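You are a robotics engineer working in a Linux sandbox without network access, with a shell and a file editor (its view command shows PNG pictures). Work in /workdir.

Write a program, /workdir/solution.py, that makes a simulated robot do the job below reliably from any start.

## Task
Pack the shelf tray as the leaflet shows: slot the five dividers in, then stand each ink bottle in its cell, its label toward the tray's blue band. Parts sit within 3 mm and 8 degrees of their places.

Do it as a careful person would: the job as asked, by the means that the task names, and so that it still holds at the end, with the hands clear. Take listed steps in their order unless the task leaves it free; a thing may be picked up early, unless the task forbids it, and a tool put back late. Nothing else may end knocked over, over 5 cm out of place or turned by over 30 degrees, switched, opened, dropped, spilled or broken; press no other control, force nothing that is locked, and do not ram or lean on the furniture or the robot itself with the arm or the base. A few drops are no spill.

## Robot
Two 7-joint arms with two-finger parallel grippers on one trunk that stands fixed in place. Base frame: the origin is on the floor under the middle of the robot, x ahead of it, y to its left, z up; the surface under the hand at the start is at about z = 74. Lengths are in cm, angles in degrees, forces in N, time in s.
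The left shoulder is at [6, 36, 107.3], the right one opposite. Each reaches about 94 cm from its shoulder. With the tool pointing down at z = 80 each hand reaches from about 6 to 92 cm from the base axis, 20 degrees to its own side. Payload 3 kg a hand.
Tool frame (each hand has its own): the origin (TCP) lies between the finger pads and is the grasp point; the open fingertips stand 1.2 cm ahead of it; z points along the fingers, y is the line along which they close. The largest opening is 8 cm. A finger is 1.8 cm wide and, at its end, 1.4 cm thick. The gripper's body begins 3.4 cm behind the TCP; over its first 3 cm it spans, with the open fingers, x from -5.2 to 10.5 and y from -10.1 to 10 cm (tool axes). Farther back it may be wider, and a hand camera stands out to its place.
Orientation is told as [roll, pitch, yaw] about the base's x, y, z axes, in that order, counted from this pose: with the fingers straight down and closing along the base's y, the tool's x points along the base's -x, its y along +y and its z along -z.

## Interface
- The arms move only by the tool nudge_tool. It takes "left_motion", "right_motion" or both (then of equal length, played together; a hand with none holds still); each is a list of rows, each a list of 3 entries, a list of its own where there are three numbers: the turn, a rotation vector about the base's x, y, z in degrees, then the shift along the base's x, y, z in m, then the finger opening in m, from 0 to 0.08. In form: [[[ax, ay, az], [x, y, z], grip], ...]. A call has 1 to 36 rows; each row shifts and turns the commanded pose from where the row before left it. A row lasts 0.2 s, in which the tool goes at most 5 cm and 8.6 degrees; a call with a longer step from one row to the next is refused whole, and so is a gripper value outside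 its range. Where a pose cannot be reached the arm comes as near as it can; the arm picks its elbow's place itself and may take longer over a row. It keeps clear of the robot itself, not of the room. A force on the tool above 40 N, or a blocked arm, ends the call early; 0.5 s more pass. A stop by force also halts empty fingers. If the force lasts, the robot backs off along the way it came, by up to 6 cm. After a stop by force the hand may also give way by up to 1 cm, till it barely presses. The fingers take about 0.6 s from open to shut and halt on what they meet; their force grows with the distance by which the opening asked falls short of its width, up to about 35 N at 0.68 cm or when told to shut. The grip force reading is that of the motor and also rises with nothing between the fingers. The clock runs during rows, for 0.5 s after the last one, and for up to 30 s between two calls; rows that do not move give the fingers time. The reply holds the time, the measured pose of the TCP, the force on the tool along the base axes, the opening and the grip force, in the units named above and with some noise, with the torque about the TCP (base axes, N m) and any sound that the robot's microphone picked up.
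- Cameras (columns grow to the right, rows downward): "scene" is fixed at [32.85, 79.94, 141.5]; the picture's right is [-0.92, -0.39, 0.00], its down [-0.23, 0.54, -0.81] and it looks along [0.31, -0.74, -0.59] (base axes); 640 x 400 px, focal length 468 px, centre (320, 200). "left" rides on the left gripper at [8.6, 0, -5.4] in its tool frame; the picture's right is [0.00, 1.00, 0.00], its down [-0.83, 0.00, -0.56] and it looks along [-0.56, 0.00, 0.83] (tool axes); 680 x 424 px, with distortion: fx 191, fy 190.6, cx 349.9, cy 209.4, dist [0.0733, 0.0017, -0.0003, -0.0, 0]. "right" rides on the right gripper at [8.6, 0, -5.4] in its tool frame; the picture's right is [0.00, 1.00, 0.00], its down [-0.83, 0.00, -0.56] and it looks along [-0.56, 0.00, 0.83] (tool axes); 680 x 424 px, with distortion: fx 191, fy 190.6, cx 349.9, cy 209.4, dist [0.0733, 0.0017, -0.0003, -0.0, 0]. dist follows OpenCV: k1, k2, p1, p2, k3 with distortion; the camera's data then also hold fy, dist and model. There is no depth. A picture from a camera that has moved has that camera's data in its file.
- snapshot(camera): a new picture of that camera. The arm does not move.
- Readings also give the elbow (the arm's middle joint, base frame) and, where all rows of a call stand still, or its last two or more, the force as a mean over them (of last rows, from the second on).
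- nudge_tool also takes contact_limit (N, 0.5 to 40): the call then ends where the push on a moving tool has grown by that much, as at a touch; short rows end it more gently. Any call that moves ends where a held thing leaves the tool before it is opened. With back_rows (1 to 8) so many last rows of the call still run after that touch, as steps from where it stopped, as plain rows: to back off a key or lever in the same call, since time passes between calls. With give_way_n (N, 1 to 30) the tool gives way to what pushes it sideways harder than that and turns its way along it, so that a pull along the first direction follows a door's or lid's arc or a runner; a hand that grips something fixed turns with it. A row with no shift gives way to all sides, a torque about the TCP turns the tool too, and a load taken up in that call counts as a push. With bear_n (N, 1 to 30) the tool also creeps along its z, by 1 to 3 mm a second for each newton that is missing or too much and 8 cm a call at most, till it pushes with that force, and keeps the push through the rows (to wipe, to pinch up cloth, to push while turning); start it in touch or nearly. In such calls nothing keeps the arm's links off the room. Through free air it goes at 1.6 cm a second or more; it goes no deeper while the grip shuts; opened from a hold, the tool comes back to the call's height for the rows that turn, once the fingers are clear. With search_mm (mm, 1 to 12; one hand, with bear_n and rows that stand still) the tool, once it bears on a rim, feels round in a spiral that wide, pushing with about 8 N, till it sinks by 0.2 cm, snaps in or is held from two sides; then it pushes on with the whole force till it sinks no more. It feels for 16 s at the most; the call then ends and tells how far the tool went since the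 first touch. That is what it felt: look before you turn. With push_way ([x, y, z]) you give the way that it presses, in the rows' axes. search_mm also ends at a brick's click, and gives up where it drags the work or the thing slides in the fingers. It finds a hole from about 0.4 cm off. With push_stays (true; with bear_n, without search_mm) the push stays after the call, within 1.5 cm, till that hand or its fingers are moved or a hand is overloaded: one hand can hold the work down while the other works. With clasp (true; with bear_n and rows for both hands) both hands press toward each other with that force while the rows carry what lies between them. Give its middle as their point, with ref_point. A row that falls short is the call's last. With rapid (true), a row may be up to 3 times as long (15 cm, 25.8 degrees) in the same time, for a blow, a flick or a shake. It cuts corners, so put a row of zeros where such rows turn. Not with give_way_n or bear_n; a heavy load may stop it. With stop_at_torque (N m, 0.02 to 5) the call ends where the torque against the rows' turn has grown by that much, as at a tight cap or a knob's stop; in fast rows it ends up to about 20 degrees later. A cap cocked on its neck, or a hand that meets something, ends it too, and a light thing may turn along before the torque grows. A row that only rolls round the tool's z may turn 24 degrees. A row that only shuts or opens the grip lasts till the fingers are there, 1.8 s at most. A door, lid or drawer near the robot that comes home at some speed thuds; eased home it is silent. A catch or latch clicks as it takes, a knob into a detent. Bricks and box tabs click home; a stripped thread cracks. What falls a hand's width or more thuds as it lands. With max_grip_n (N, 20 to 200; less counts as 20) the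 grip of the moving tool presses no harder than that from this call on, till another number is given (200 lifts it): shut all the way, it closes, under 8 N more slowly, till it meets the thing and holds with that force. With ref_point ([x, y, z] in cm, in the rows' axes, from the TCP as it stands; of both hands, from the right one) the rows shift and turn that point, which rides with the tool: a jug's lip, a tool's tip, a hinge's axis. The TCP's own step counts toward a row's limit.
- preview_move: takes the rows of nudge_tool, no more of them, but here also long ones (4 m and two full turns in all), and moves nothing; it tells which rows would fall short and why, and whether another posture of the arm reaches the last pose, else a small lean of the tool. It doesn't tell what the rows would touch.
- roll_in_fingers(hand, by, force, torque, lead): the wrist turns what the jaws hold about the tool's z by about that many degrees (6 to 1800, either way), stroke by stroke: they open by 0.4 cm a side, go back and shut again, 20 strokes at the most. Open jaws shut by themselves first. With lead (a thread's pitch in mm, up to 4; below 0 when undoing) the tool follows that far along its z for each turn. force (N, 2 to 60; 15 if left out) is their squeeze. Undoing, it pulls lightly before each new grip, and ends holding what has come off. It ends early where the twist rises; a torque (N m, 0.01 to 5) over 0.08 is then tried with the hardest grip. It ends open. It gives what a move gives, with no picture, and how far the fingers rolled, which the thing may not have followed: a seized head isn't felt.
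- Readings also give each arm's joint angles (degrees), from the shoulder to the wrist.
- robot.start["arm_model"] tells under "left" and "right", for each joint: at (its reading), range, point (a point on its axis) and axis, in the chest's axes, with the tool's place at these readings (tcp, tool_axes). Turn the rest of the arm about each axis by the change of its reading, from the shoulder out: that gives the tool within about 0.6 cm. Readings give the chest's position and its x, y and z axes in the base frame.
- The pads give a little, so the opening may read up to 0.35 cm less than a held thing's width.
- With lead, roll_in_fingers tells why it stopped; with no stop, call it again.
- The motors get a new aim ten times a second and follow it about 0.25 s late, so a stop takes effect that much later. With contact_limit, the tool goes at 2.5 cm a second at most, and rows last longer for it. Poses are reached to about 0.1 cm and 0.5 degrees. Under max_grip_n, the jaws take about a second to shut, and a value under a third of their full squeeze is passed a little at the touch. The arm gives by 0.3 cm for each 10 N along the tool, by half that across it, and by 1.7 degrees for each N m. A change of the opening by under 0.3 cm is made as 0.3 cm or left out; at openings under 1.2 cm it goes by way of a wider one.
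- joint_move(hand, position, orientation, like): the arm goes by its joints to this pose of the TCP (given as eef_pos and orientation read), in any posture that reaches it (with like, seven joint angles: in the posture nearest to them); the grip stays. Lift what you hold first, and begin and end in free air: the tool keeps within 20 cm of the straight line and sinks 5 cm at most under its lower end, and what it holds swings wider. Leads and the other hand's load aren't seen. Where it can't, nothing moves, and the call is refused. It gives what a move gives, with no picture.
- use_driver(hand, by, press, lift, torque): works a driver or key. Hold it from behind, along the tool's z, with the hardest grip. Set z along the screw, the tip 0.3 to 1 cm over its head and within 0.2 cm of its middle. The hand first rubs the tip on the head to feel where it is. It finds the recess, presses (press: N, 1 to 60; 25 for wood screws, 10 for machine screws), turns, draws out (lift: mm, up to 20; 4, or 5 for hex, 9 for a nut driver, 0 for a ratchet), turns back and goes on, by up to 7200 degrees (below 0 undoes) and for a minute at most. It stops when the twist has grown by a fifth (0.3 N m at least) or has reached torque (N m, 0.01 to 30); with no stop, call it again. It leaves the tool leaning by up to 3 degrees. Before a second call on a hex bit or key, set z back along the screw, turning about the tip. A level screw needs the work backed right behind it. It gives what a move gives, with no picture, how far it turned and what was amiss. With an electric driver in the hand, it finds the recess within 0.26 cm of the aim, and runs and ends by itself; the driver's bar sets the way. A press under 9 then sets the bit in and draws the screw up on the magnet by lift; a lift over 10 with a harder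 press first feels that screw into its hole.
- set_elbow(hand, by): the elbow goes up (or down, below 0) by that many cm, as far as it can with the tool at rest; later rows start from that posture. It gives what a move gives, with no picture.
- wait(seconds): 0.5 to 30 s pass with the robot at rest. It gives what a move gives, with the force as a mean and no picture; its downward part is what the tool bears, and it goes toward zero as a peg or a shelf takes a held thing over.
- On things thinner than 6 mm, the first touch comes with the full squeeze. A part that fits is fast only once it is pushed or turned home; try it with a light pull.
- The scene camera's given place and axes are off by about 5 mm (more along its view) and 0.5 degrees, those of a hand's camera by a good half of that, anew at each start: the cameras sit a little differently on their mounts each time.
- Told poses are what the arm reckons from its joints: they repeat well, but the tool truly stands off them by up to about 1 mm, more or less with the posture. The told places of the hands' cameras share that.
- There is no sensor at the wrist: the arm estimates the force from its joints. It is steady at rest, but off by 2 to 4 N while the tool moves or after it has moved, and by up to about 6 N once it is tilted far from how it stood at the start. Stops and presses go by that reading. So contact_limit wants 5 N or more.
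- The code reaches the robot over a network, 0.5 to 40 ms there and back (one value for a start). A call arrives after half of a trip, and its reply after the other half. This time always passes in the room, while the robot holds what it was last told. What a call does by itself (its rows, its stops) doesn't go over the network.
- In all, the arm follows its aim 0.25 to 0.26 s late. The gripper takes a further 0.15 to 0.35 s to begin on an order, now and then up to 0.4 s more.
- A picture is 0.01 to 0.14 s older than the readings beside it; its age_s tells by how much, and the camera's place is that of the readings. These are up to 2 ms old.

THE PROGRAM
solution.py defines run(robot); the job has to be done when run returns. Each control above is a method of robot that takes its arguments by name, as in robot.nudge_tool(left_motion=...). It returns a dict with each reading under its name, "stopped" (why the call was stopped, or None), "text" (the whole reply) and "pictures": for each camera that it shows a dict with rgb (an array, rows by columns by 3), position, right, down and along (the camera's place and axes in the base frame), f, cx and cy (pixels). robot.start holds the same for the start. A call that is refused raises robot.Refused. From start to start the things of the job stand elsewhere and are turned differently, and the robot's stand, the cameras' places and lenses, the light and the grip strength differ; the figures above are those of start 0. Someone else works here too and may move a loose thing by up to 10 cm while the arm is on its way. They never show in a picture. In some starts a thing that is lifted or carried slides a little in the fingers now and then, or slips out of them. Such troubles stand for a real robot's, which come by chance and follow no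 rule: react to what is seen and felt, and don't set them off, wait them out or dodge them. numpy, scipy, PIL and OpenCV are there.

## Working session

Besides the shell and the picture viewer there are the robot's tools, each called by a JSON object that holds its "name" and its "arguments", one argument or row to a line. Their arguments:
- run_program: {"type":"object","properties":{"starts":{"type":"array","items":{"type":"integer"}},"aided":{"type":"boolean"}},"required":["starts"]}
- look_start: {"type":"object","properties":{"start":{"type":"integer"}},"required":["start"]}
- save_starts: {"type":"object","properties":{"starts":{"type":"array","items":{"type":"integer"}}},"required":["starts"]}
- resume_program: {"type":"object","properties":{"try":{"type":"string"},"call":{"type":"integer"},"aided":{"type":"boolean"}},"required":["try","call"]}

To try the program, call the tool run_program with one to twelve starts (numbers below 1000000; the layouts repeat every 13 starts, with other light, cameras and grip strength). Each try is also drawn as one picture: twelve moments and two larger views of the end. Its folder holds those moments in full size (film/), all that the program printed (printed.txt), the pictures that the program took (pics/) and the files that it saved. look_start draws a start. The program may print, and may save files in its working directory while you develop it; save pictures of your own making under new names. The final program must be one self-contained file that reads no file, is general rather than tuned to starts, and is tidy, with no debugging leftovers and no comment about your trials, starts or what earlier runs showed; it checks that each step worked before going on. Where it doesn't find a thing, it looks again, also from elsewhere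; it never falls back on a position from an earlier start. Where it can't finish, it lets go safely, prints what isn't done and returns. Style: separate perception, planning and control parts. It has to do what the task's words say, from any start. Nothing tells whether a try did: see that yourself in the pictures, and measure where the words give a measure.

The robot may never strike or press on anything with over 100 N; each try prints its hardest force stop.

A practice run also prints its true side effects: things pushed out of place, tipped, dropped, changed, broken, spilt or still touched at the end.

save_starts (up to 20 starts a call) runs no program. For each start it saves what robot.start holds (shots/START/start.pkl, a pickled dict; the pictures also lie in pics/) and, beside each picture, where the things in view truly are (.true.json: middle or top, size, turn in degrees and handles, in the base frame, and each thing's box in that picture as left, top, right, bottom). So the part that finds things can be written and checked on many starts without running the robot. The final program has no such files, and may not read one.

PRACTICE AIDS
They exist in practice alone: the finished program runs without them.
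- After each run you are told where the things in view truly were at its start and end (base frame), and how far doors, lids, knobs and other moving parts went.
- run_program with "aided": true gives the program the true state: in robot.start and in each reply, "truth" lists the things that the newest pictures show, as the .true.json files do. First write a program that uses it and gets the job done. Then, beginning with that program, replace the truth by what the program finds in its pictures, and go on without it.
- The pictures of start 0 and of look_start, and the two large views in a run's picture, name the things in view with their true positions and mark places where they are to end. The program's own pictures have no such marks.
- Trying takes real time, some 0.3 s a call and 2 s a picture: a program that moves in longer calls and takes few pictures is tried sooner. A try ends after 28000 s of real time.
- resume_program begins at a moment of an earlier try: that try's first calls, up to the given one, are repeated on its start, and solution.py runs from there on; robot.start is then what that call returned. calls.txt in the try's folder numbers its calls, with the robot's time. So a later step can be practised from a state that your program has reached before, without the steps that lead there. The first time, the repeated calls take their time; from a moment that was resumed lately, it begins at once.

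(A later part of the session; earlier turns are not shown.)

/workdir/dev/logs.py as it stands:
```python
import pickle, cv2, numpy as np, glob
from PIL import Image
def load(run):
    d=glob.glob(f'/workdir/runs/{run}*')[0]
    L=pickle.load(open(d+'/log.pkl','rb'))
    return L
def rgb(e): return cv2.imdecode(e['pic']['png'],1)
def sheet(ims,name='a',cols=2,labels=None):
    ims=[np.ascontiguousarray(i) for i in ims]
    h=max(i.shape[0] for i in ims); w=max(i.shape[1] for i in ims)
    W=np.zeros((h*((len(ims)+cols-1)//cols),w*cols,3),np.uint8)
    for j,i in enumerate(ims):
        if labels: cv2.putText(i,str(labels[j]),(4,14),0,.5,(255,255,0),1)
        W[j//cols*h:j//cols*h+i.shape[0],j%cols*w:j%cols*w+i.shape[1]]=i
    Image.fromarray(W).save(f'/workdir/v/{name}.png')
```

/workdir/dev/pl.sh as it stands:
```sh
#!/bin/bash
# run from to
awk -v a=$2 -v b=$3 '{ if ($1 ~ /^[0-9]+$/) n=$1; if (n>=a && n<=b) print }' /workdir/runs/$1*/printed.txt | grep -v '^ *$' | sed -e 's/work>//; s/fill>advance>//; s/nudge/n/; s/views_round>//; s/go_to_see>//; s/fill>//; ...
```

```bash
cd /workdir && cat src/6_plan.py
```

```text
# ======================================================================================
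# Planning: reach, clearance and paths
# ======================================================================================

HOVER = 8.0         # how high over a grasp the hand stops for a look
NEAREST = 30.0      # how near the trunk a hand may pass


def strain(hand, poses):
    """How far the arm must stretch for tool poses, and how far its last joint is from mid-range."""
    way = SHOULDER[hand] - poses[..., :3, 3] + WRIST_BEHIND * poses[..., :3, 2]
    x, y, z = np.moveaxis((way[..., None] * poses[..., :3, :3]).sum(-2), -1, 0)
    reach = np.hypot(np.hypot(x, y) - WRIST_ASIDE, z)
    return reach, np.abs(wrap(np.degrees(np.arctan2(y, x)) - TWIST_MIDDLE[hand]))


def reaches(hand, poses, spare=0.0):
    reach, twist = strain(hand, poses)
    return ((reach < FULL_REACH - spare) & (reach > LEAST_REACH) & (twist < FULL_TWIST - 4 * spare)
            & (SIDE[hand] * poses[..., 1, 3] > spare - CROSS_REACH))


def approachable(hand, poses):
    """Whether a hand can come down to poses from high above them, and stays well in front of the trunk."""
    return reaches(hand, poses) & reaches(hand, raised(poses, HOVER + 4)) & (poses[..., 0, 3] > NEAREST + 2)


def effort(hand, poses):
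    """A cost that grows toward the ends of the arm's ranges."""
    reach, twist = strain(hand, poses)
    return 0.2 * np.maximum(reach - 66, 0) + (twist / 130) ** 4


def natural_posture(hand, pose):
    """Joint angles near those with which the arm reaches a pose with its elbow up."""
    way = pose[:2, 3] - SHOULDER[hand][:2]
    heading = -SIDE[hand] * np.degrees(np.arctan2(way[1], way[0]))
    return [heading, 20.0, 0.0, 110.0, 0.0, 50.0, wrap(heading + SIDE[hand] * yaw_of(pose) + 45) - 45]


def hand_blocks(opening):
    """The fingers, their links, the gripper's body, its camera and the wrist, in the tool's frame."""
    fingers = [Block(frame(0, side * (opening / 2 + 0.7), 0.1), (0.9, 0.7, 1.1)) for side in (-1, 1)]
    links = [Block(frame(0, side * (opening / 2 + 1.6), -2.8), (1.0, 1.0, 0.6)) for side in (-1, 1)]
    return fingers + links + [Block(frame(-0.95, 0, -6.7), (4.25, 10.1, 3.3)), Block(frame(5.5, 0, -7.5), (2.3, 2.1, 1.5)),
                              Block(CAMERA_MOUNT @ frame(z=-1.25), (2.1, 2.1, 1.25)), Block(frame(z=-18.5), (5.5, 5.5, 8.5), 5.5)]


def hand_points(opening):
    steps = (0.5, 0.5, 1.0, 1.0, 1.7, 2.2, 1.1, 3.7)
    return np.vstack([block.surface(step) for block, step in zip(hand_blocks(opening), steps)])


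def clearance(points, blocks):
    """The least distance of the points from the table and the blocks, as far as it is under 5 cm."""
    least = min(5.0, points[:, 2].min() - TABLE_Z)
    low, high = points.min(0), points.max(0)
    for block in blocks:
        extent = np.abs(block.pose[:3, :3]) @ block.half + least
        if (np.abs(np.clip(block.pose[:3, 3], low, high) - block.pose[:3, 3]) < extent).all():
            least = min(least, block.distance(points).min())
    return least


def undersides(points):
    """Of the points over each small square, the lowest."""
    points = points[np.argsort(points[:, 2])]
    return points[np.unique(np.rint(points[:, :2] / 1.2) @ [1, 1000], return_index=True)[1]]


def turnings(start, end, shares):
    """Ways to turn from one orientation to another: either way round the upright, early to late or in mid-way."""
    whole = Rotation.from_matrix(end[:3, :3] @ start[:3, :3].T).as_quat()
    yaw = wrap(2 * np.degrees(np.arctan2(whole[2], whole[3])))
    swing = turn_of(frame(yaw=-yaw) @ end @ inverse(start))
    for angle in (yaw, yaw - 360 * np.sign(yaw)):
        for share in (shares, ramp(shares, 0.25, 0.75)):
            yield turn(np.outer(share, [0, 0, angle])) @ turn(np.outer(share, swing)) @ start[:3, :3], share * np.hypot(angle, np.linalg.norm(swing))


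def route(hand, start, end, points, relief, slope, height_cost):
    """A curved path between two tool poses that is no higher than it must be, with its cost; None if there is none.

    It may rise straight up from the start and sink straight down to the end."""
    s = np.linspace(0, 1, 41)
    blend = np.stack([(1 - s) ** 3, 3 * s * (1 - s) ** 2, 3 * s ** 2 * (1 - s), s ** 3], 1)
    bends = np.random.default_rng(0).normal(size=(240, 2, 2)) * np.linspace(0, 24, 240)[:, None, None]
    controls = np.linspace(start[:2, 3], end[:2, 3], 4) + np.pad(bends, ((0, 0), (1, 1), (0, 0)))
    places = blend @ controls
    run = np.pad(np.linalg.norm(np.diff(places, axis=1), axis=2).cumsum(1), ((0, 0), (1, 0)))
    best = None
    for rotations, turned in turnings(start, end, s):
        if best is not None and 0.1 * turned[-1] > best[1]:
            continue
        need = np.empty(run.shape)
        for k, rotation in enumerate(rotations):
            low = undersides(points @ rotation.T)
            need[:, k] = (relief.at(places[:, k, :1] + low[:, 0], places[:, k, 1:] + low[:, 1]) - low[:, 2]).max(1)
        lowest = np.array([(points @ rotation[2]).min() for rotation in rotations])
        need[:, [0, -1]] = np.maximum(need[:, [0, -1]], [start[2, 3], end[2, 3]])
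        way = run + 0.1 * turned
        heights = (need[:, None] - slope * np.maximum(np.abs(way[:, None] - way[..., None]) - 1.5, 0)).max(2)
        poses = np.tile(np.eye(4), (*run.shape, 1, 1))
        poses[..., :3, :3], poses[..., :2, 3], poses[..., 2, 3] = rotations, places, heights
        reach, twist = strain(hand, poses)
        limit = max(FULL_REACH, *reach[0, [0, -1]]) + 0.1, max(FULL_TWIST, *twist[0, [0, -1]]) + 1
        fine = ((reach < limit[0]) & (reach > LEAST_REACH) & (twist < limit[1]) & (heights < TABLE_Z + 45)
                & (places[..., 0] > NEAREST) & (np.abs(places[..., 1]) < 62)).all(1)
        over = np.maximum(heights + lowest - TABLE_Z - 1.5, 0)
        cost = (np.diff(way, axis=1) * (1 + height_cost * over[:, 1:])).sum(1) + np.abs(np.diff(heights, axis=1)).sum(1)
        k = np.where(fine, cost, np.inf).argmin()
        if fine[k] and (best is None or cost[k] < best[1]):
            best = poses[k], cost[k]
    return best


def legs(start, path, end):
    """A route as legs: a straight rise or descent of some length is a leg of its own."""
    rise, descent = int(path[0, 2, 3] - start[2, 3] > 0.5), int(path[-1, 2, 3] - end[2, 3] > 0.5)
    return [path[:1]] * rise + [path if descent else [*path[:-1], end]] + [end] * descent


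def paced(poses, step, swing=8.0):
    """The path through the poses in steps of at most step cm and swing degrees, gentle at both ends."""
    poses = np.asarray(poses)
    rotations = Rotation.from_matrix(poses[:, :3, :3])
    spans = np.maximum(np.linalg.norm(np.diff(poses[:, :3, 3], axis=0), axis=1) / step,
                       np.degrees((rotations[1:] * rotations[:-1].inv()).magnitude()) / swing)
    times = np.concatenate([[0], np.cumsum(spans + 1e-6)])
    shares = np.ones(int(np.ceil(times[-1])) + 1)
    shares[[0, -1]] = 0.5
    at = np.minimum(np.cumsum(shares) / shares.sum() * times[-1], times[-1])
    places = np.stack([np.interp(at, times, poses[:, k, 3]) for k in range(3)], 1)
    return [rigid(place, rotation) for place, rotation in zip(places, Slerp(times, rotations)(at).as_matrix())]


# ======================================================================================
# Planning: grasps, moves and viewpoints
# ======================================================================================

@dataclass
class Move:
    """One pick and place: the tool's pose in the part's frame, and where the part is to go."""
    hand: str
    grasp: np.ndarray
    start: np.ndarray
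    goal: np.ndarray
    cost: float


ROLLS = (0, 90, -90, 180)       # a divider rests on its foot, on one of its faces, or on its top edge


def resting(roll):
    """The pose of a divider that rests on the origin, rolled about its length."""
    height = CARD if roll % 180 else DIVIDER_HEIGHT
    return rigid([0, 0, height / 2], turn([roll, 0, 0])) @ frame(z=-DIVIDER_HEIGHT / 2)


def righted(pose, roll):
    """A divider's pose, then that pose rolled more and more toward a way of resting; none if it is far from that."""
    base = pose @ inverse(resting(roll))
    lean = np.degrees(np.arctan2(base[2, 1], base[2, 2]))
    if abs(lean) > (40 if roll % 180 else 70):
        return []
    pivot = frame(y=-np.sign(lean) * DIVIDER_HEIGHT / 2) if roll % 180 else frame(z=DIVIDER_HEIGHT)
    return [base @ pivot @ rigid([0, 0, 0], turn([-share * np.clip(lean, -45, 45), 0, 0])) @ inverse(pivot) @ resting(roll)
            for share in ((0, 0.5, 1) if abs(lean) > 3 else (1,))]


def by_edges(part, grasp):
    """Whether a grasp takes a divider between its top edge and its foot, not by its faces."""
    return not part.is_bottle and abs(grasp[2, 1]) > 0.5


def openings(part, grasp):
    """How wide the fingers are before they take a part, and after they let it go."""
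    return (5.0, 3.6) if part.is_bottle else (4.6, 4.6) if by_edges(part, grasp) else (3.0, 2.0)


def tip_depth(tilt):
    """How far the fingertips reach below the TCP."""
    return 1.2 * np.cos(np.radians(tilt)) + 0.9 * abs(np.sin(np.radians(tilt)))


def grasps(part, roll=None):
    """Tool poses in a part's frame, and what each costs.

    For a divider these are the grasps fit for packing it or, given a roll, all those from above as it rests so."""
    options = []
    if part.is_bottle:
        for tilt, yaw in grid(np.arange(-70, 71, 10), np.arange(0, 360, 15)):
            options.append((tool_frame([0, 0, SHOULDER_HEIGHT + tip_depth(tilt) + 0.35], yaw, tilt),
                            0.07 * abs(tilt) + 0.3 * (yaw % 90 != 0)))
    else:
        alongs = (0, -5, 5) if part.kind == "long" else (-2.2, 2.2)
        if roll is not None:
            alongs += (-11.3, -9, 9, 11.3) if part.kind == "long" else (0, -3.9, 3.9, -4.7, 4.7)
        for tilt, yaw, along in grid(np.arange(-50, 51, 10), (0, 180), alongs):
            height = tip_depth(tilt) + 0.35 if roll in (90, -90) else DIVIDER_HEIGHT
            outward = -along * np.cos(np.radians(yaw))      # toward the camera's side
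            end = min(divider_half(part.kind) - 1.8, 7)     # a hand there leaves room for the other one
            cost = 4 * abs(outward / end - 1) if roll else 0.1 * abs(along) - 0.05 * outward
            options.append((inverse(resting(roll or 0)) @ tool_frame([along, 0, height], yaw, tilt), cost + 0.08 * abs(tilt)))
    return np.array([grasp for grasp, _ in options]), np.array([cost for _, cost in options])


def best_move(part, starts, goals, blocks, hand_costs, ceiling=np.inf, roll=None):
    """The cheapest way to take a part from one of the starts to one of the goals in one hand, or None."""
    if not starts or not goals:
        return None
    poses, costs = grasps(part, roll)
    hands = [hand_points(opening) for opening in openings(part, poses[0])]
    ends = [np.array([pose @ poses for pose in side]) for side in (starts, goals)]
    usable = [(end[..., 2, 2] < -0.25) & (np.abs(end[..., 2, 1]) < (0.25 if part.is_bottle else 0.6)) for end in ends]
    costs = costs + np.array([0.04 * gap(start, starts[0])[1] for start in starts])[:, None, None] * (roll is not None)
    costs = costs + sum(4.0 * (np.abs(ends[0] - tool).max((2, 3)) < 0.5)[:, None] for tool in part.tried)

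    @functools.cache
    def room(side, index, grasp):
        return clearance(apply(ends[side][index, grasp], hands[side]), blocks)

    options = []
    for hand, hand_cost in hand_costs.items():
        first, last = (np.where(fine & approachable(hand, end), effort(hand, end), np.inf) for end, fine in zip(ends, usable))
        total = first[:, None] + last + costs + hand_cost
        options += [(total[i, j, k], hand, i, j, k) for i, j, k in np.argwhere(total < ceiling)]
    best, least = None, 0.25 if roll is None else 0.1
    for cost, hand, i, j, k in sorted(options):
        if cost < ceiling and room(0, i, k) > least and room(1, j, k) > least:
            cost += sum(1.5 * max(0.0, 1 - value) for value in (room(0, i, k), room(1, j, k)))
            if cost < ceiling:
                best, ceiling = Move(hand, poses[k], starts[i], goals[j], cost), cost
    return best


def free_spots(blocks, near, count, least):
    """Places on the open table in easy reach of both hands, roomy ones near a point first."""
    spots = grid(np.arange(44, 76, 2.0), np.arange(-40, 31, 2.0), [TABLE_Z + 0.3])
    room = np.min([block.distance(spots) for block in blocks], axis=0)
    rank = np.minimum(room, 12) - 0.08 * np.linalg.norm(spots[:, :2] - near[:2], axis=1) - 0.06 * np.abs(spots[:, 1])
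    chosen = []
    for k in np.argsort(-rank):
        if room[k] > least and len(chosen) < count and all(np.linalg.norm(spots[k] - other) > 7 for other in chosen):
            chosen.append(spots[k])
    return [frame(x, y, TABLE_Z) for x, y, _ in chosen]


def stands(part, blocks, count=3, least=4.5, roll=0):
    """Poses in which a part can rest on the open table near where it is."""
    spots = free_spots(blocks, part.middle, count if part.is_bottle else 2 * count, least)
    poses = [spot @ frame(yaw=yaw) for spot in spots for yaw in range(0, 360, 45)]
    if part.is_bottle:
        return poses
    line = grid(np.linspace(-1, 1, 15) * divider_half(part.kind), (0,), (0.3,))
    return [pose @ resting(roll) for pose in poses if min(block.distance(apply(pose, line)).min() for block in blocks) > 4]


def staging_move(part, goals, blocks, hand_costs, roll=0):
    """The cheapest move that puts a part on a free spot, from where one more takes it to a goal, if any is given."""
    best, ceiling = None, np.inf
    starts, roll = ([part.pose], None) if part.is_bottle else (righted(part.pose, roll), roll)
    spots = stands(part, blocks, roll=roll)
    if best_move(part, starts, spots, blocks, hand_costs, roll=roll) is None:
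        return None
    if goals and best_move(part, spots, goals, blocks, hand_costs) is None:
        return None
    for stand in spots:
        move = best_move(part, starts, [stand], blocks, hand_costs, ceiling, roll)
        if move is None:
            continue
        move.cost += np.dot(gap(part.pose, stand), (0.04, 0.003))
        if goals:
            onward = best_move(part, [stand], goals, blocks, {hand: 0.5 * (hand != move.hand) for hand in HANDS},
                               ceiling - move.cost)
            move.cost += onward.cost if onward else np.inf
        if move.cost < ceiling:
            best, ceiling = move, move.cost
    return best


def way_out(hand, tool):
    """The poses by which a hand leaves a divider in the air: straight back, then to its own side."""
    back = tool @ frame(z=-4.5)
    return [back, frame(y=24 * SIDE[hand]) @ back]


def hand_over_move(part, giver, held_by, blocks):
    """How the other hand takes a held divider by its top edge; the move's start is where the two meet. Or None."""
    taker, = set(HANDS) - {giver}
    poses, costs = grasps(part, 0)
    points, bodies = hand_points(4.8), hand_blocks(4.8)
    turns = Rotation.from_euler("xyz", grid(np.arange(0, 360, 15), np.arange(-30, 31, 15), np.arange(0, 360, 15)), degrees=True)

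    def awkward(hand, tools):
        lean = np.linalg.norm(tools[..., :3, 2] - [0.15, -0.7 * SIDE[hand], -0.7], axis=-1)
        return np.where(reaches(hand, tools, 2) & (lean < 0.9), effort(hand, tools) + 4 * lean ** 2, np.inf)

    def room(tool, other):
        return clearance(apply(tool, points), [Block(other @ body.pose, body.half, body.radius) for body in bodies])

    def clear_way(hand, tool, other, meeting):
        back, aside = way_out(hand, tool)
        way = [between(back, aside, share) for share in (0, 0.1, 0.2, 0.4, 0.7, 1)]
        return (clearance(apply(tool, points), blocks) > 2 and reaches(hand, np.array(way)).all() and all(
            room(pose, other) > 1.5 and clearance(apply(pose, points), blocks + part.blocks(meeting)) > 2 for pose in way))

    lifted = [raised(pose, TABLE_Z + 50) for pose in (held_by, *poses)]
    rooms = np.array([room(tool, lifted[0]) for tool in lifted[1:]])
    fit = (rooms > 1.5) & [clearance(apply(raised(pose, TABLE_Z), points), []) > 0.8 for pose in poses]
    poses, costs = poses[fit], (costs - 1.2 * np.minimum(rooms, 4))[fit]
    for z, x, y in grid(TABLE_Z + np.array([9, 12, 15, 18, 22]), (56, 64), (0, -9, 9)):
        meetings = np.array([rigid([x, y, z], rotation) for rotation in turns.as_matrix()])
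        total = awkward(giver, meetings @ held_by)[:, None] + awkward(taker, meetings[:, None] @ poses) + costs
        for i, k in zip(*np.unravel_index(np.argsort(total, axis=None)[:12], total.shape)):
            giving, taking = meetings[i] @ held_by, meetings[i] @ poses[k]
            if (np.isfinite(total[i, k]) and clearance(part.surface(meetings[i]), blocks) > 3
                    and clear_way(giver, giving, taking, meetings[i]) and clear_way(taker, taking, giving, meetings[i])):
                return Move(taker, poses[k], meetings[i], None, total[i, k])
    return None


def drag_move(part, blocks, hand_costs):
    """The shortest drag of a lying divider, under the shut fingers, that gives one of its ends room; or None."""
    outline, end = divider_edges(part.kind, 0.8)[0], divider_half(part.kind) - 1.8
    heading = np.degrees(np.arctan2(part.pose[1, 0], part.pose[0, 0]))
    slope = np.tan(np.arccos(np.clip(abs(part.pose[2, 1]), 0.6, 1)))
    tools = [tool_frame(part.middle + [0, 0, tip_depth(0) + CARD + slope], heading + yaw) for yaw in (90, 270, 0, 180)]

    def room(pose, points):
        return min(block.distance(apply(pose, points)).min() for block in blocks)

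    least = min(0.1, room(part.pose, outline) - 0.15)
    for length, angle in grid((3, 6, 9, 12, 15), np.arange(0, 360, 30)):
        way = np.array([frame(*step * frame(yaw=heading + angle)[:2, 0]) for step in range(length + 1)])
        if not any(room(way[-1] @ part.pose, grid((x,), (0,), (0, DIVIDER_HEIGHT))) > 2.6 for x in (-end, end)):
            continue
        if any(room(shift @ part.pose, outline) < least for shift in way):
            continue
        for tool in tools:
            for hand in sorted(hand_costs, key=hand_costs.get):
                if (reaches(hand, way @ tool, 1).all()
                        and all(clearance(apply(pose, hand_points(0)), blocks) > 0.15 for pose in way @ tool)):
                    return Move(hand, inverse(part.pose) @ tool, part.pose, way[-1] @ part.pose, length)
    return None


def viewpoints(hand, target, distances, blocks, floor):
    """Tool poses, clear of everything and in reach, whose camera looks at a point from these distances."""
    points = hand_points(5.0)
    poses = []
    for yaw, tilt, below, distance in grid(np.arange(0, 360, 20), (-20, 0, 20), (0, 25), distances):
        pose = tool_frame([0, 0, 0], yaw, tilt)
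        pose[:3, 3] = target - apply(pose @ CAMERA_MOUNT, turn([below, 0, 0]) @ [0, 0, distance])
        if reaches(hand, pose, 1) and pose[0, 3] > NEAREST + 4 and abs(pose[1, 3]) < 58:
            placed = apply(pose, points)
            if placed[:, 2].min() > TABLE_Z + floor and clearance(placed, blocks) > 3:
                poses.append(pose)
    return poses


def within_reach(divider):
    """Whether a hand can put a divider in this pose with the tool upright."""
    tools = divider @ np.array([tool_frame([0, 0, DIVIDER_HEIGHT], yaw) for yaw in (0, 180)])
    return any(reaches(hand, tools, 1).any() for hand in HANDS)


def tray_shift(world, hand_costs, suits):
    """The smallest slide of the tray, held by a wall, to a pose that suits; None if there is none or no need."""
    y, tray = TRAY_HALF[1] - CARD / 2, world.tray
    if suits(tray):
        return None
    walls = [(along, side * y, yaw) for along in COLUMNS_X for side in (-1, 1) for yaw in (0, 180)]
    holds = [tool_frame([u, v, TRAY_HEIGHT], yaw) for u, v, yaw in walls]
    packed = [other for other in world.parts if other.place is not None]
    around = [block for other in world.parts if other.is_loose for block in other.blocks()]
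    around += world.fixed + rack_blocks(world.rack)
    outline = Block(frame(z=2.5), (*TRAY_HALF + 0.6, 1.5)).surface(1.0)
    least = min(0.9, clearance(apply(tray, outline), around))
    shifts = [shift for shift in grid(np.arange(-4, 4.1), np.arange(-4, 4.1), np.arange(-20, 21, 5)) if np.hypot(*shift[:2]) <= 4.2]
    for shift in sorted(shifts, key=lambda shift: np.linalg.norm(shift / [1, 1, 5])):
        goal = shifted(tray, shift)
        if not suits(goal):
            continue
        if any(clearance(apply(shifted(tray, share * shift), outline), around) < least for share in (0.5, 1)):
            continue
        moves = [Move(hand, hold, tray, goal, cost + effort(hand, tray @ hold) + 0.1 * abs(hold[0, 3]))
                 for hand, cost in hand_costs.items() for hold in holds if reaches(hand, np.array([tray, goal]) @ hold, 1).all()]
        for move in sorted(moves, key=lambda move: move.cost):
            inside = [block for other in packed for block in other.blocks()]
            if (clearance(apply(tray @ move.grasp, hand_points(2.0)), around + inside) > 0.5
                    and clearance(apply(goal @ move.grasp, hand_points(2.0)), around) > 0.5):
                return move
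    return None
```

```bash
cd /workdir && cat dev/D.py dev/y1.py dev/y7.py; dev/pl.sh 017_start109 50 75 | cut -c1-140; dev/pl.sh 017_start117 88 96 | cut -c1-140
```

```text
import glob,sys,pickle,os
sys.path.insert(0,'/workdir/dev')
exec(''.join(open(f).read() for f in sorted(glob.glob('/workdir/src/[0-9]*.py'))))
import logs
np.set_printoptions(suppress=True,linewidth=200,precision=2)
def load(run): return {e['n'] if e['n'] else 'start'+e['hand']:e for e in logs.load(run)}
def view(e,L=None):
    m=Mount()
    if e['state']: m.error=e['state']['mounts'][e['hand']]
    if L is not None: m.error=L[-1]['state']['mounts'][e['hand']]
    return View(dict(e['pic'],rgb=logs.rgb(e)),m,e['opening'])
def world(e):
    s=e['state']; w=World(); w.tray=s['tray']; w.rack=s['rack']; w.fixed=[Block(p,h) for p,h in s['fixed']]
    w.parts=[Part(**{k:copy.deepcopy(v) for k,v in p.items() if k in Part.__dataclass_fields__}) for p in s['parts']]; return w
def tframe(t): return frame(t['centre'][0],t['centre'][1],t['foot_top_z'][0],t['yaw'])
def tget(e,n): return [t for t in e['truth'] or [] if n in t['name']]
def show(v): return np.clip(v.rgb*170,0,255).astype(np.uint8)
def xyy(p): return np.array([*p[:3,3],yaw_of(p)])
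def crop(v,center,half_cm,marks=None,pose=None,out=340,pts=None):
    c=v.project(np.array(center)[None])[0]; r=half_cm*v.focal[0]/np.linalg.norm(v.eye-center)*1.15; k=out/2/r
    A=np.array([[k,0,out/2-k*c[0]],[0,k,out/2-k*c[1]]]); im=cv2.warpAffine(show(v),A,(out,out),flags=cv2.INTER_CUBIC)
    def dot(p,col):
        for q in p: cv2.circle(im,tuple(((q*k+A[:,2])*16).astype(int)),24,col,-1,cv2.LINE_AA,4)
    if marks is not None: dot(marks.pixels,(255,255,0)); dot(v.project(apply(pose,marks.points)),(0,255,255))
    if pts is not None: dot(v.project(pts),(255,255,255))
    return im
def short(t): return t.replace('work>','').replace('fill>advance>','').replace('views_round>','').replace('go_to_see>','')
def tilt_of(pose):
    return np.degrees(np.arccos(np.clip(pose[2, 2], -1, 1)))


from D import *
run=sys.argv[1]; ns=eval(sys.argv[2]); L=load(run)
ims=[]
for n in ns:
    v=view(L[n]); im=show(v).copy(); cv2.putText(im,str(n),(5,20),0,0.7,(255,255,0),2); ims.append(im)
while len(ims)%2: ims.append(np.zeros_like(ims[0]))
cv2.imwrite('/workdir/v/a.png',np.vstack([np.hstack(ims[i:i+2]) for i in range(0,len(ims),2)])[...,::-1])
from D import *
ims=[]
for run,ns,c,half in eval(sys.argv[1]):
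    L=load(run)
    for n in ns:
        im=crop(view(L[n]),c,half).copy(); cv2.putText(im,str(n),(5,20),0,0.7,(255,255,0),2); ims.append(im)
while len(ims)%4: ims.append(np.zeros_like(ims[0]))
cv2.imwrite('/workdir/v/a.png',np.vstack([np.hstack(ims[i:i+4]) for i in range(0,len(ims),4)])[...,::-1])
  50   99.0 snap l pack>look
  51  101.6 n l inspect>fly n8 p[70.12,-0.16,92.91] o[0.1,-0.1,0.2] F[-1.7,0.9,0.3] g2.0 j[30,42,-1] 
  52  101.6 snap l inspect>look
Going on without one place: no short part can be brought to its place.
  53  106.0 n l take>hover_over>fly n12 p[74.11,40.69,86.34] o[0.0,-0.2,-10.6] F[-1.3,-1.4,0.1] g3.0 j[0,38,-4] 
  54  106.0 snap l take>hover_over>look
  55  107.4 n l take n4 p[74.1,40.67,80.76] o[0.0,-0.2,-10.6] F[-1.5,0.8,2.0] g3.0 j[0,43,-4] 
  56  109.3 n l take n7 p[74.16,40.67,78.37] o[0.0,-0.2,-10.6] F[-2.1,0.8,1.1] g3.0 j[-1,46,-4] 
  57  110.5 n l take n1 p[74.17,40.67,78.37] o[0.1,0.3,-10.6] F[-1.8,1.2,0.4] g0.22 j[0,46,-4] 
  58  110.5 snap l take
  59  115.7 n l pack>carry n23 p[77.38,2.08,83.34] o[0.2,0.0,-86.5] F[-1.9,0.4,1.3] g0.22 j[19,65,13] 
  60  115.7 snap l pack>check_hold>look
  61  117.0 n l pack>line_up n3 p[77.35,2.18,83.4] o[0.0,0.1,-86.7] F[-2.4,0.6,0.7] g0.22 j[19,65,13] 
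  62  120.1 n l pack>lower n13 p[77.39,2.16,78.02] o[0.0,0.1,-86.8] F[-2.2,0.9,1.6] g0.22 j[20,72,12] 
  63  121.2 n l pack>let_go n1 p[77.39,2.16,78.03] o[0.0,0.1,-86.7] F[-2.2,0.8,1.6] g2.02 j[20,72,12] 
  64  123.0 n l pack>let_go n6 p[73.83,1.99,86.01] o[0.0,0.1,-86.8] F[-1.4,-0.4,0.4] g2.02 j[18,54,14] 
  65  123.0 snap l pack>look
  66  126.4 n l take>hover_over>fly n12 p[73.06,35.22,86.38] o[0.0,-0.1,-10.6] F[-1.8,0.2,0.3] g3.02 j[4,36,-4] 
  67  126.4 snap l take>hover_over>look
  68  127.9 n l take n4 p[73.14,35.33,80.76] o[0.0,-0.1,-10.7] F[-1.9,-0.5,0.7] g3.02 j[4,42,-3] 
  69  129.8 n l take n7 p[73.09,35.34,78.38] o[0.0,-0.1,-10.7] F[-1.0,2.0,1.1] g3.02 j[4,44,-3] 
  70  130.9 n l take n1 p[73.09,35.31,78.39] o[0.0,-0.1,-10.6] F[-1.0,1.1,1.4] g0.2 j[3,44,-3] 
  71  130.9 snap l take
  72  134.2 n l pack>carry n23 p[71.41,15.18,80.22] o[0.1,0.1,-42.1] F[-3.1,1.2,-1.0] g0.0 j[14,45,5] row 14 (left hand): the held thing lef
Setback: the short divider slipped out of the fingers.
  73  135.3 n l empty_hand>let_go n1 p[71.39,15.22,80.23] o[0.0,0.2,-41.9] F[-1.6,1.4,-0.1] g2.0 j[14,45,5] 
  74  136.8 n l empty_hand>let_go n5 p[71.47,15.23,88.26] o[0.0,0.2,-41.9] F[-0.9,-0.2,-1.3] g2.0 j[13,37,5] 
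  88  152.9 n l pack>lower n13 p[57.42,1.74,77.98] o[0.3,0.0,6.8] F[0.9,-0.9,1.7] g0.22 j[38,38,-4] 
  89  153.8 n l pack>let_go n1 p[57.41,1.74,77.98] o[0.3,0.0,6.8] F[1.4,-0.9,2.1] g2.02 j[38,38,-4] 
  90  155.5 n l pack>let_go n6 p[56.97,5.17,86.02] o[0.2,0.0,6.8] F[1.4,-3.2,-0.1] g2.02 j[36,26,-5] 
  91  155.5 snap l pack>look
  92  158.0 n l take>hover_over>fly n8 p[70.51,24.82,86.39] o[0.0,0.2,17.9] F[-0.1,-2.3,1.3] g3.01 j[20,34,-11] 
  93  158.0 snap l take>hover_over>look
Setback: the short divider is not where it was.
  95  160.3 snap l look
  96  162.6 n l locate>search_round>fly n6 p[69.01,24.2,89.32] o[0.0,0.1,19.8] F[1.2,-0.6,-1.1] g3.01 j[22,29,-12] 
```

```bash
cd /workdir/dev && cat ../src/4_zstray.py; python y1.py 017_start117 "[93,95,97,99]"
```

```text
# ======================================================================================
# Perception: a part that has fallen, in whatever pose
# ======================================================================================

def depth_map(view, blocks):
    """For each pixel, how far away the nearest block or the table is."""
    height, width = view.rgb.shape[:2]
    pixels = grid(np.arange(0.5, height, 2), np.arange(0.5, width, 2))[:, ::-1]
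    rays = view.rays(pixels)
    depth = (view.eye[2] - TABLE_Z) / np.maximum(-rays[:, 2], 0.05)
    for block in blocks:
        corners = view.project(apply(block.pose, grid(*[(-half, 0, half) for half in block.half])))
        near = ((pixels > corners.min(0) - 6) & (pixels < corners.max(0) + 6)).all(1)
        share = block.entry(view.eye, view.eye + depth[near, None] * rays[near])
        depth[near] *= np.clip(share, 0.01, 1)
    return cv2.resize(depth.reshape(height // 2, -1).astype(np.float32), (width, height), interpolation=cv2.INTER_NEAREST)


def widened(mask, size):
    return cv2.dilate(mask.astype(np.float32), np.ones((size, size)))


def bottle_maps(view, colour, taken):
    """From -1 to 1, how well each pixel fits a bottle's glass, its glass or label, and its cap."""
    coloured = likeness(view.rgb, colour)
    dark = ramp(view.rgb.max(-1), 0.6, 0.4) * ramp(np.ptp(view.rgb, axis=-1), 0.16, 0.1) * (1 - coloured)
    pale = ramp(view.rgb.min(-1), 0.3, 0.5) * ramp(hue_of(view.rgb)[1], 0.3, 0.2)
    body = 2 * coloured * (1 - 0.5 * taken) - 1
    return [body, body + pale, 2 * dark - 1]


def divider_maps(view, taken, fluted, creases):
    """How well each pixel fits a divider's face and its fluted edge, and the doubled direction of its outline."""
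    brown = brownness(view.rgb)
    light = cv2.GaussianBlur(np.log(view.rgb + 0.08), (0, 0), 0.7)
    dx, dy = (cv2.Sobel(light, cv2.CV_32F, *order) / 8 for order in ((1, 0), (0, 1)))
    cos, sin = (dx * dx - dy * dy).mean(-1), (2 * dx * dy).mean(-1)
    strength = np.sqrt(np.hypot(cos, sin))
    sharp = cv2.morphologyEx(strength, cv2.MORPH_TOPHAT, np.ones((7, 7)))
    outline = ramp(sharp, 0.008, 0.04) * (1 - 0.8 * creases) * widened(brown, 3) / (strength ** 2 + 1e-9)
    face = brown * (1 - taken * (1 - 0.5 * creases)) - (1 - brown) - brown * ramp(sharp, 0.02, 0.06)
    xx, xy, yy = (cv2.Sobel(light.mean(-1), cv2.CV_32F, *order) / 4 for order in ((2, 0), (1, 1), (0, 2)))
    chequer = cv2.GaussianBlur(np.abs(np.abs(xx + yy) - np.hypot(xx - yy, 2 * xy)), (0, 0), 0.8)
    flutes = 1.5 * ramp(chequer, 0.02, 0.07) * widened(brown, 3) * (1 - fluted) - 0.5
    return [face, flutes, cos * outline, sin * outline]


class Clues:
    """What one picture tells of a stray part, once the known things in it are accounted for."""

    def __init__(self, view, kind, screens, lookalikes, cut_edges=()):
        self.view = view
        self.depth = depth_map(view, [*view.fingers, *screens])

        def shown(blocks):
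            depth = depth_map(view, blocks)
            return widened((depth < depth_map(view, []) - 0.01) & (depth < self.depth + 0.1), 5)

        if kind in COLOURS:
            maps = bottle_maps(view, kind, shown(lookalikes))
        else:
            bends = np.abs(cv2.Laplacian(1 / self.depth[::2, ::2], cv2.CV_32F)) * self.depth[::2, ::2]
            creases = cv2.resize(np.float32(bends > 0.004), self.depth.shape[::-1])
            maps = divider_maps(view, shown(lookalikes), shown(cut_edges), creases)
        maps = np.dstack(maps).astype(np.float32)
        self.maps = {blur: cv2.GaussianBlur(maps, (0, 0), blur) for blur in (0.7, 1.5, 3.0)}

    def read(self, points, blur=1.5):
        """The maps' values at points, 0 where these are hidden; and their pixels."""
        pixels = self.view.project(points)
        in_front = np.linalg.norm(points - self.view.eye, axis=-1) < self.view.sample(pixels, self.depth) + 0.5
        return self.view.sample(pixels, self.maps[blur]) * (self.view.inside(pixels) & in_front)[..., None], pixels


def stray_places(clues, heights, count):
    """Points over the table at which the pictures agree on a small patch of colour that nothing known explains."""
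    axes = MAP_X[::4], MAP_Y[::4], TABLE_Z + np.arange(0.3, 11)
    points = grid(*axes)
    votes = np.array([clue.read(points)[0][:, 0] for clue in clues])
    score = np.maximum(votes, 0).sum(0) + 0.6 * np.minimum(votes, 0).sum(0)
    score = ndimage.uniform_filter(np.maximum(score, -0.3).reshape([len(axis) for axis in axes]), 3)
    score -= 1.5 * np.maximum(ndimage.maximum_filter(ndimage.grey_opening(score, (7, 7, 1)), 7), 0)
    score *= (in_work_area(points) & (points[:, 2] < heights(*points[:, :2].T) + 3.5)).reshape(score.shape)
    peaks = np.flatnonzero((score == ndimage.maximum_filter(score, 7)) & (score > 0.2))
    return points[peaks[np.argsort(-score.ravel()[peaks])[:count]]]


def climb(merit, places, rotations, sizes):
    """A random search from many poses for the few with the most merit; sizes scales its steps along and about their axes."""
    rng = np.random.default_rng(0)

    def scores(blur):
        return np.concatenate([merit(places[k:k + 2000], rotations[k:k + 2000], blur) for k in range(0, len(places), 2000)])

    score = scores(3.0)
    for keep, scale, blur in ((150, 1.2, 3.0), (110, 1.0, 3.0), (80, 0.7, 3.0), (60, 0.5, 3.0), (50, 0.4, 1.5), (40, 0.3, 1.5),
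                              (24, 0.2, 1.5), (12, 0.2, 1.5), (12, 0.12, 0.7), (8, 0.1, 0.7), (8, 0.06, 0.7)):
        best = np.argsort(-score)[:keep]
        steps = rng.normal(size=(keep, 40, 6)) * scale * sizes * (rng.random((keep, 40, 6)) < 0.5) * (np.arange(40) > 0)[:, None]
        places = (places[best, None] + steps[..., :3] @ rotations[best].transpose(0, 2, 1)).reshape(-1, 3)
        rotations = np.repeat(rotations[best], 40, 0) @ turn(steps[..., 3:].reshape(-1, 3))
        score = scores(blur)
        best = score.reshape(keep, 40).argmax(1) + 40 * np.arange(keep)
        places, rotations, score = places[best], rotations[best], score[best]
    return [(rigid(places[k], rotations[k]), score[k]) for k in np.argsort(-score)]


def bottle_skin():
    """Patches of a bottle's surface: middles, outward vectors as long as their areas, and which map they show in."""
    rows = []
    for yaw in range(0, 360, 90):
        face = frame(yaw=yaw)
        for x, z in grid((-1.65, -0.55, 0.55, 1.65), (0.6, 1.6, 2.7, 3.9, 5.1)):
            rows.append((*apply(face, (x, -BOTTLE_HALF + 0.1, z)), *-1.25 * face[:3, 1], LABEL_LOW < z < LABEL_HIGH))
        rows += [(*apply(face, (x, 1.7, SHOULDER_HEIGHT)), 0, 0, 1.5, 0) for x in (0, 1.6)]
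        rows += [(*apply(face, (0.4, 0.4, BOTTLE_HEIGHT)), 0, 0, 1.5, 0)]
        rows += [(*apply(face, (x, y, 0)), 0, 0, -2.2, 0) for x, y in ((0, 1.5), (1.5, 1.5))]
    for yaw, z in grid(range(0, 360, 30), (6.3, 7.3)):
        out = frame(yaw=yaw)[:3, 0]
        rows.append((*CAP_RADIUS * 0.95 * out[:2], z, *1.2 * out, 2))
    rows = np.array(rows, float)
    return rows[:, :3], rows[:, 3:6], rows[:, 6].astype(int)


def stray_bottles(clues, middle, blocks, count=4000):
    """Rough poses of a bottle whose body lies near a point, with their merits; the likeliest first."""
    points, outs, maps = bottle_skin()
    body = bottle_blocks(frame(z=0.15))[0]
    body.half = tuple(np.array(body.half) - 0.3)
    centre = np.array([0, 0, SHOULDER_HEIGHT / 2])
    space = middle + grid(*[np.arange(-20, 21) * 0.45] * 3)
    room = np.min([space[:, 2] - TABLE_Z] + [block.distance(space) for block in blocks if block.distance(middle) < 9], 0)

    def merit(places, rotations, blur):
        placed = places[:, None] + (points - centre) @ rotations.transpose(0, 2, 1)
        solid = np.concatenate([placed, (placed[:, ::3] + places[:, None]) / 2], 1)
        free = ndimage.map_coordinates(room.reshape(41, 41, 41), np.moveaxis(solid - middle, -1, 0) / 0.45 + 20,
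                                       order=1, mode="nearest")
        total = -3 * np.maximum(0.1 - free, 0).sum(1) - 5 * np.maximum(free.min(1) - 0.4, 0)
        for clue in clues:
            eye = ((clue.view.eye - places)[:, None] @ rotations) + centre
            rays = eye - points
            area = np.maximum((rays * outs).sum(-1) / np.linalg.norm(rays, axis=-1), 0) * (body.entry(eye, points) >= 1)
            total += (area * clue.read(placed, blur)[0][:, np.arange(len(points)), maps]).sum(1)
        return total

    rng = np.random.default_rng(0)
    places, rotations = middle + rng.normal(size=(count, 3)) * 1.2, Rotation.random(count, rng).as_matrix()
    found = climb(merit, places, rotations, np.array([0.8, 0.8, 0.8, 22, 22, 22]))
    return [(pose @ frame(*-centre), score) for pose, score in found]


def settled(pose):
    """A bottle's pose, made quite upright if it nearly is, and then put on the level that it is nearest to."""
    if pose[2, 2] < 0.995:
        return pose
    levels = TABLE_Z + np.array([0, TRAY_FLOOR, RACK_THICKNESS, TRAY_HEIGHT])
    level = levels[np.abs(levels - pose[2, 3]).argmin()]
    return frame(*apply(pose, [0, 0, 4])[:2], level if abs(level - pose[2, 3]) < 0.3 else pose[2, 3], yaw_of(pose))


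def divider_edges(kind, step):
    """Pieces of a divider's outline: middles, vectors along them, and outward ways."""
    ear, body, middle = divider_half(kind), divider_half(kind) - EAR_LENGTH, DIVIDER_HEIGHT - EAR_HEIGHT
    side = np.array([(body, 0), (body, middle), (ear, middle), (ear, DIVIDER_HEIGHT)])
    corners = np.vstack([side, side[::-1] * [-1, 1], side[:1]])
    lines = list(zip(corners, corners[1:]))
    slots, low, high = (SLOTS_X, middle, DIVIDER_HEIGHT - 0.4) if kind == "long" else ((0,), 0.4, middle)
    for x in slots:
        lines += [((x - 0.18, low), (x - 0.18, high)), ((x + 0.18, high), (x + 0.18, low))]
    rows = []
    for a, b in np.insert(lines, 1, 0, axis=2):
        count = int(np.ceil(np.linalg.norm(b - a) / step))
        out = np.cross([0, 1, 0], b - a) / np.linalg.norm(b - a)
        rows += [(a + (b - a) * (k + 0.5) / count, (b - a) / count, out) for k in range(count)]
    return np.array(rows).transpose(1, 0, 2)


class DividerSearch:
    """Looks for the pose in which a divider's face, outline and flutes fit some pictures best."""
    CENTRE = np.array([0, 0, DIVIDER_HEIGHT / 2])

    def __init__(self, clues, kind):
        self.clues, self.half = clues, divider_half(kind)
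        edges, self.alongs, self.outs = divider_edges(kind, self.half / 5.5)
        face = np.vstack([grid(np.linspace(1.6 - self.half, self.half - 1.6, 8), (0,), (0.45, 1.35)),
                          grid(np.linspace(0.6 - self.half, self.half - 0.6, 8), (0,), (2.25, 3.15))])
        self.edges, self.face = edges - self.CENTRE, face - self.CENTRE

    def merit(self, places, rotations, blur):
        to_base, across = rotations.transpose(0, 2, 1), rotations[:, None, :, 1]
        rim, inner = places[:, None] + self.edges @ to_base, places[:, None] + self.face @ to_base
        fluted, lengths = np.abs(self.outs[:, 2]) > 0.9, np.linalg.norm(self.alongs, axis=1)
        total = -30 * np.maximum(TABLE_Z - rim[..., 2].min(1), 0)
        for clue in self.clues:
            rays = (clue.view.eye - places)[:, None] @ rotations - self.edges
            rays /= np.linalg.norm(rays, axis=-1, keepdims=True)
            side, cut = np.sign(rays[..., 1:2]) * CARD / 2, (rays * self.outs).sum(-1)
            values = clue.read(inner + side[:, :1] * across, blur)[0]
            total += values[..., 0].mean(1) * np.abs(rays[..., 1]).mean(1) * self.half * DIVIDER_HEIGHT
            outline = rim + side * np.where(cut > 0, -1, 1)[..., None] * across
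            values, pixels = clue.read(outline, blur)
            u, v = np.moveaxis(clue.view.project(outline + 0.1 * self.alongs @ to_base) - pixels, -1, 0)
            fit = -(values[..., 2] * (u * u - v * v) + values[..., 3] * 2 * u * v) / (u * u + v * v + 1e-9)
            total += (fit * np.sqrt(lengths ** 2 - (rays * self.alongs).sum(-1) ** 2)).sum(1) * (1 + 0.4 * blur)
            flutes = clue.read(rim[:, fluted], blur)[0][..., 1]
            total += 2 * (flutes * (np.maximum(cut, 0) * lengths)[:, fluted]).sum(1)
        return total

    def _best(self, places, rotations, sizes):
        """The best pose, and its merit for each picture and each cm of half the divider's length."""
        pose, merit = climb(self.merit, places, rotations, np.array(sizes))[0]
        return pose @ frame(*-self.CENTRE), merit / len(self.clues) / self.half

    def anywhere(self, middle, hints, heights, count=30000):
        """Tries poses that rest on heights(x, y) round a point, and some hinted ones slid along themselves."""
        rng = np.random.default_rng(0)

        def scatter(*sizes):
            return rng.normal(size=count) * rng.choice(sizes, count)

        angles = [rng.choice([-90, 0, 90], count) + scatter(2, 25), scatter(1, 90 / self.half),
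                  rng.choice([yaw_of(hint) for hint in hints], count) + scatter(1, 10, 180)]
        rotations = Rotation.from_euler("xyz", np.column_stack(angles), degrees=True).as_matrix()
        places = middle + rng.normal(size=(count, 3)) * rng.choice([1.5, 4], count)[:, None]
        places += rotations[..., 0] * scatter(self.half / 3)[:, None]
        rim = places[:, None] + self.edges @ rotations.transpose(0, 2, 1)
        places[:, 2] += (heights(rim[..., 0], rim[..., 1]) - rim[..., 2]).max(1) + CARD / 2
        places[:, 2] -= EAR_HEIGHT * (rng.random(count) < 0.3)
        hinted = np.array([hint @ frame(x, 0, self.CENTRE[2]) for hint in hints
                           for x in np.arange(-self.half, self.half, 0.15)])
        return self._best(np.vstack([places, hinted[:, :3, 3]]), np.vstack([rotations, hinted[:, :3, :3]]),
                          (self.half / 4, 0.6, 0.6, 16, 50 / self.half, 50 / self.half))

    def seated(self, pose, seat):
        """The pose in a seat, slid along and either way round, that is all but the same as a pose; else None."""
        offset = inverse(seat) @ pose
        seated = seat @ frame(apply(offset, self.CENTRE)[0], yaw=180 * (offset[0, 0] < 0))
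        outline = self.edges + self.CENTRE
        return seated if np.linalg.norm(apply(pose, outline) - apply(seated, outline), axis=1).max() < 0.45 else None

    def upright(self, pose, freedom):
        """Slides an upright divider along itself; as far as freedom, from 0 to 1, allows, also sideways."""
        tries = np.array([pose @ frame(x, 0, self.CENTRE[2]) for x in np.linspace(-0.8, 0.8, 150)])
        return self._best(tries[:, :3, 3], tries[:, :3, :3], (0.4, 0.2 * freedom, 0, 0, 0, 15 / self.half * freedom))[0]
```

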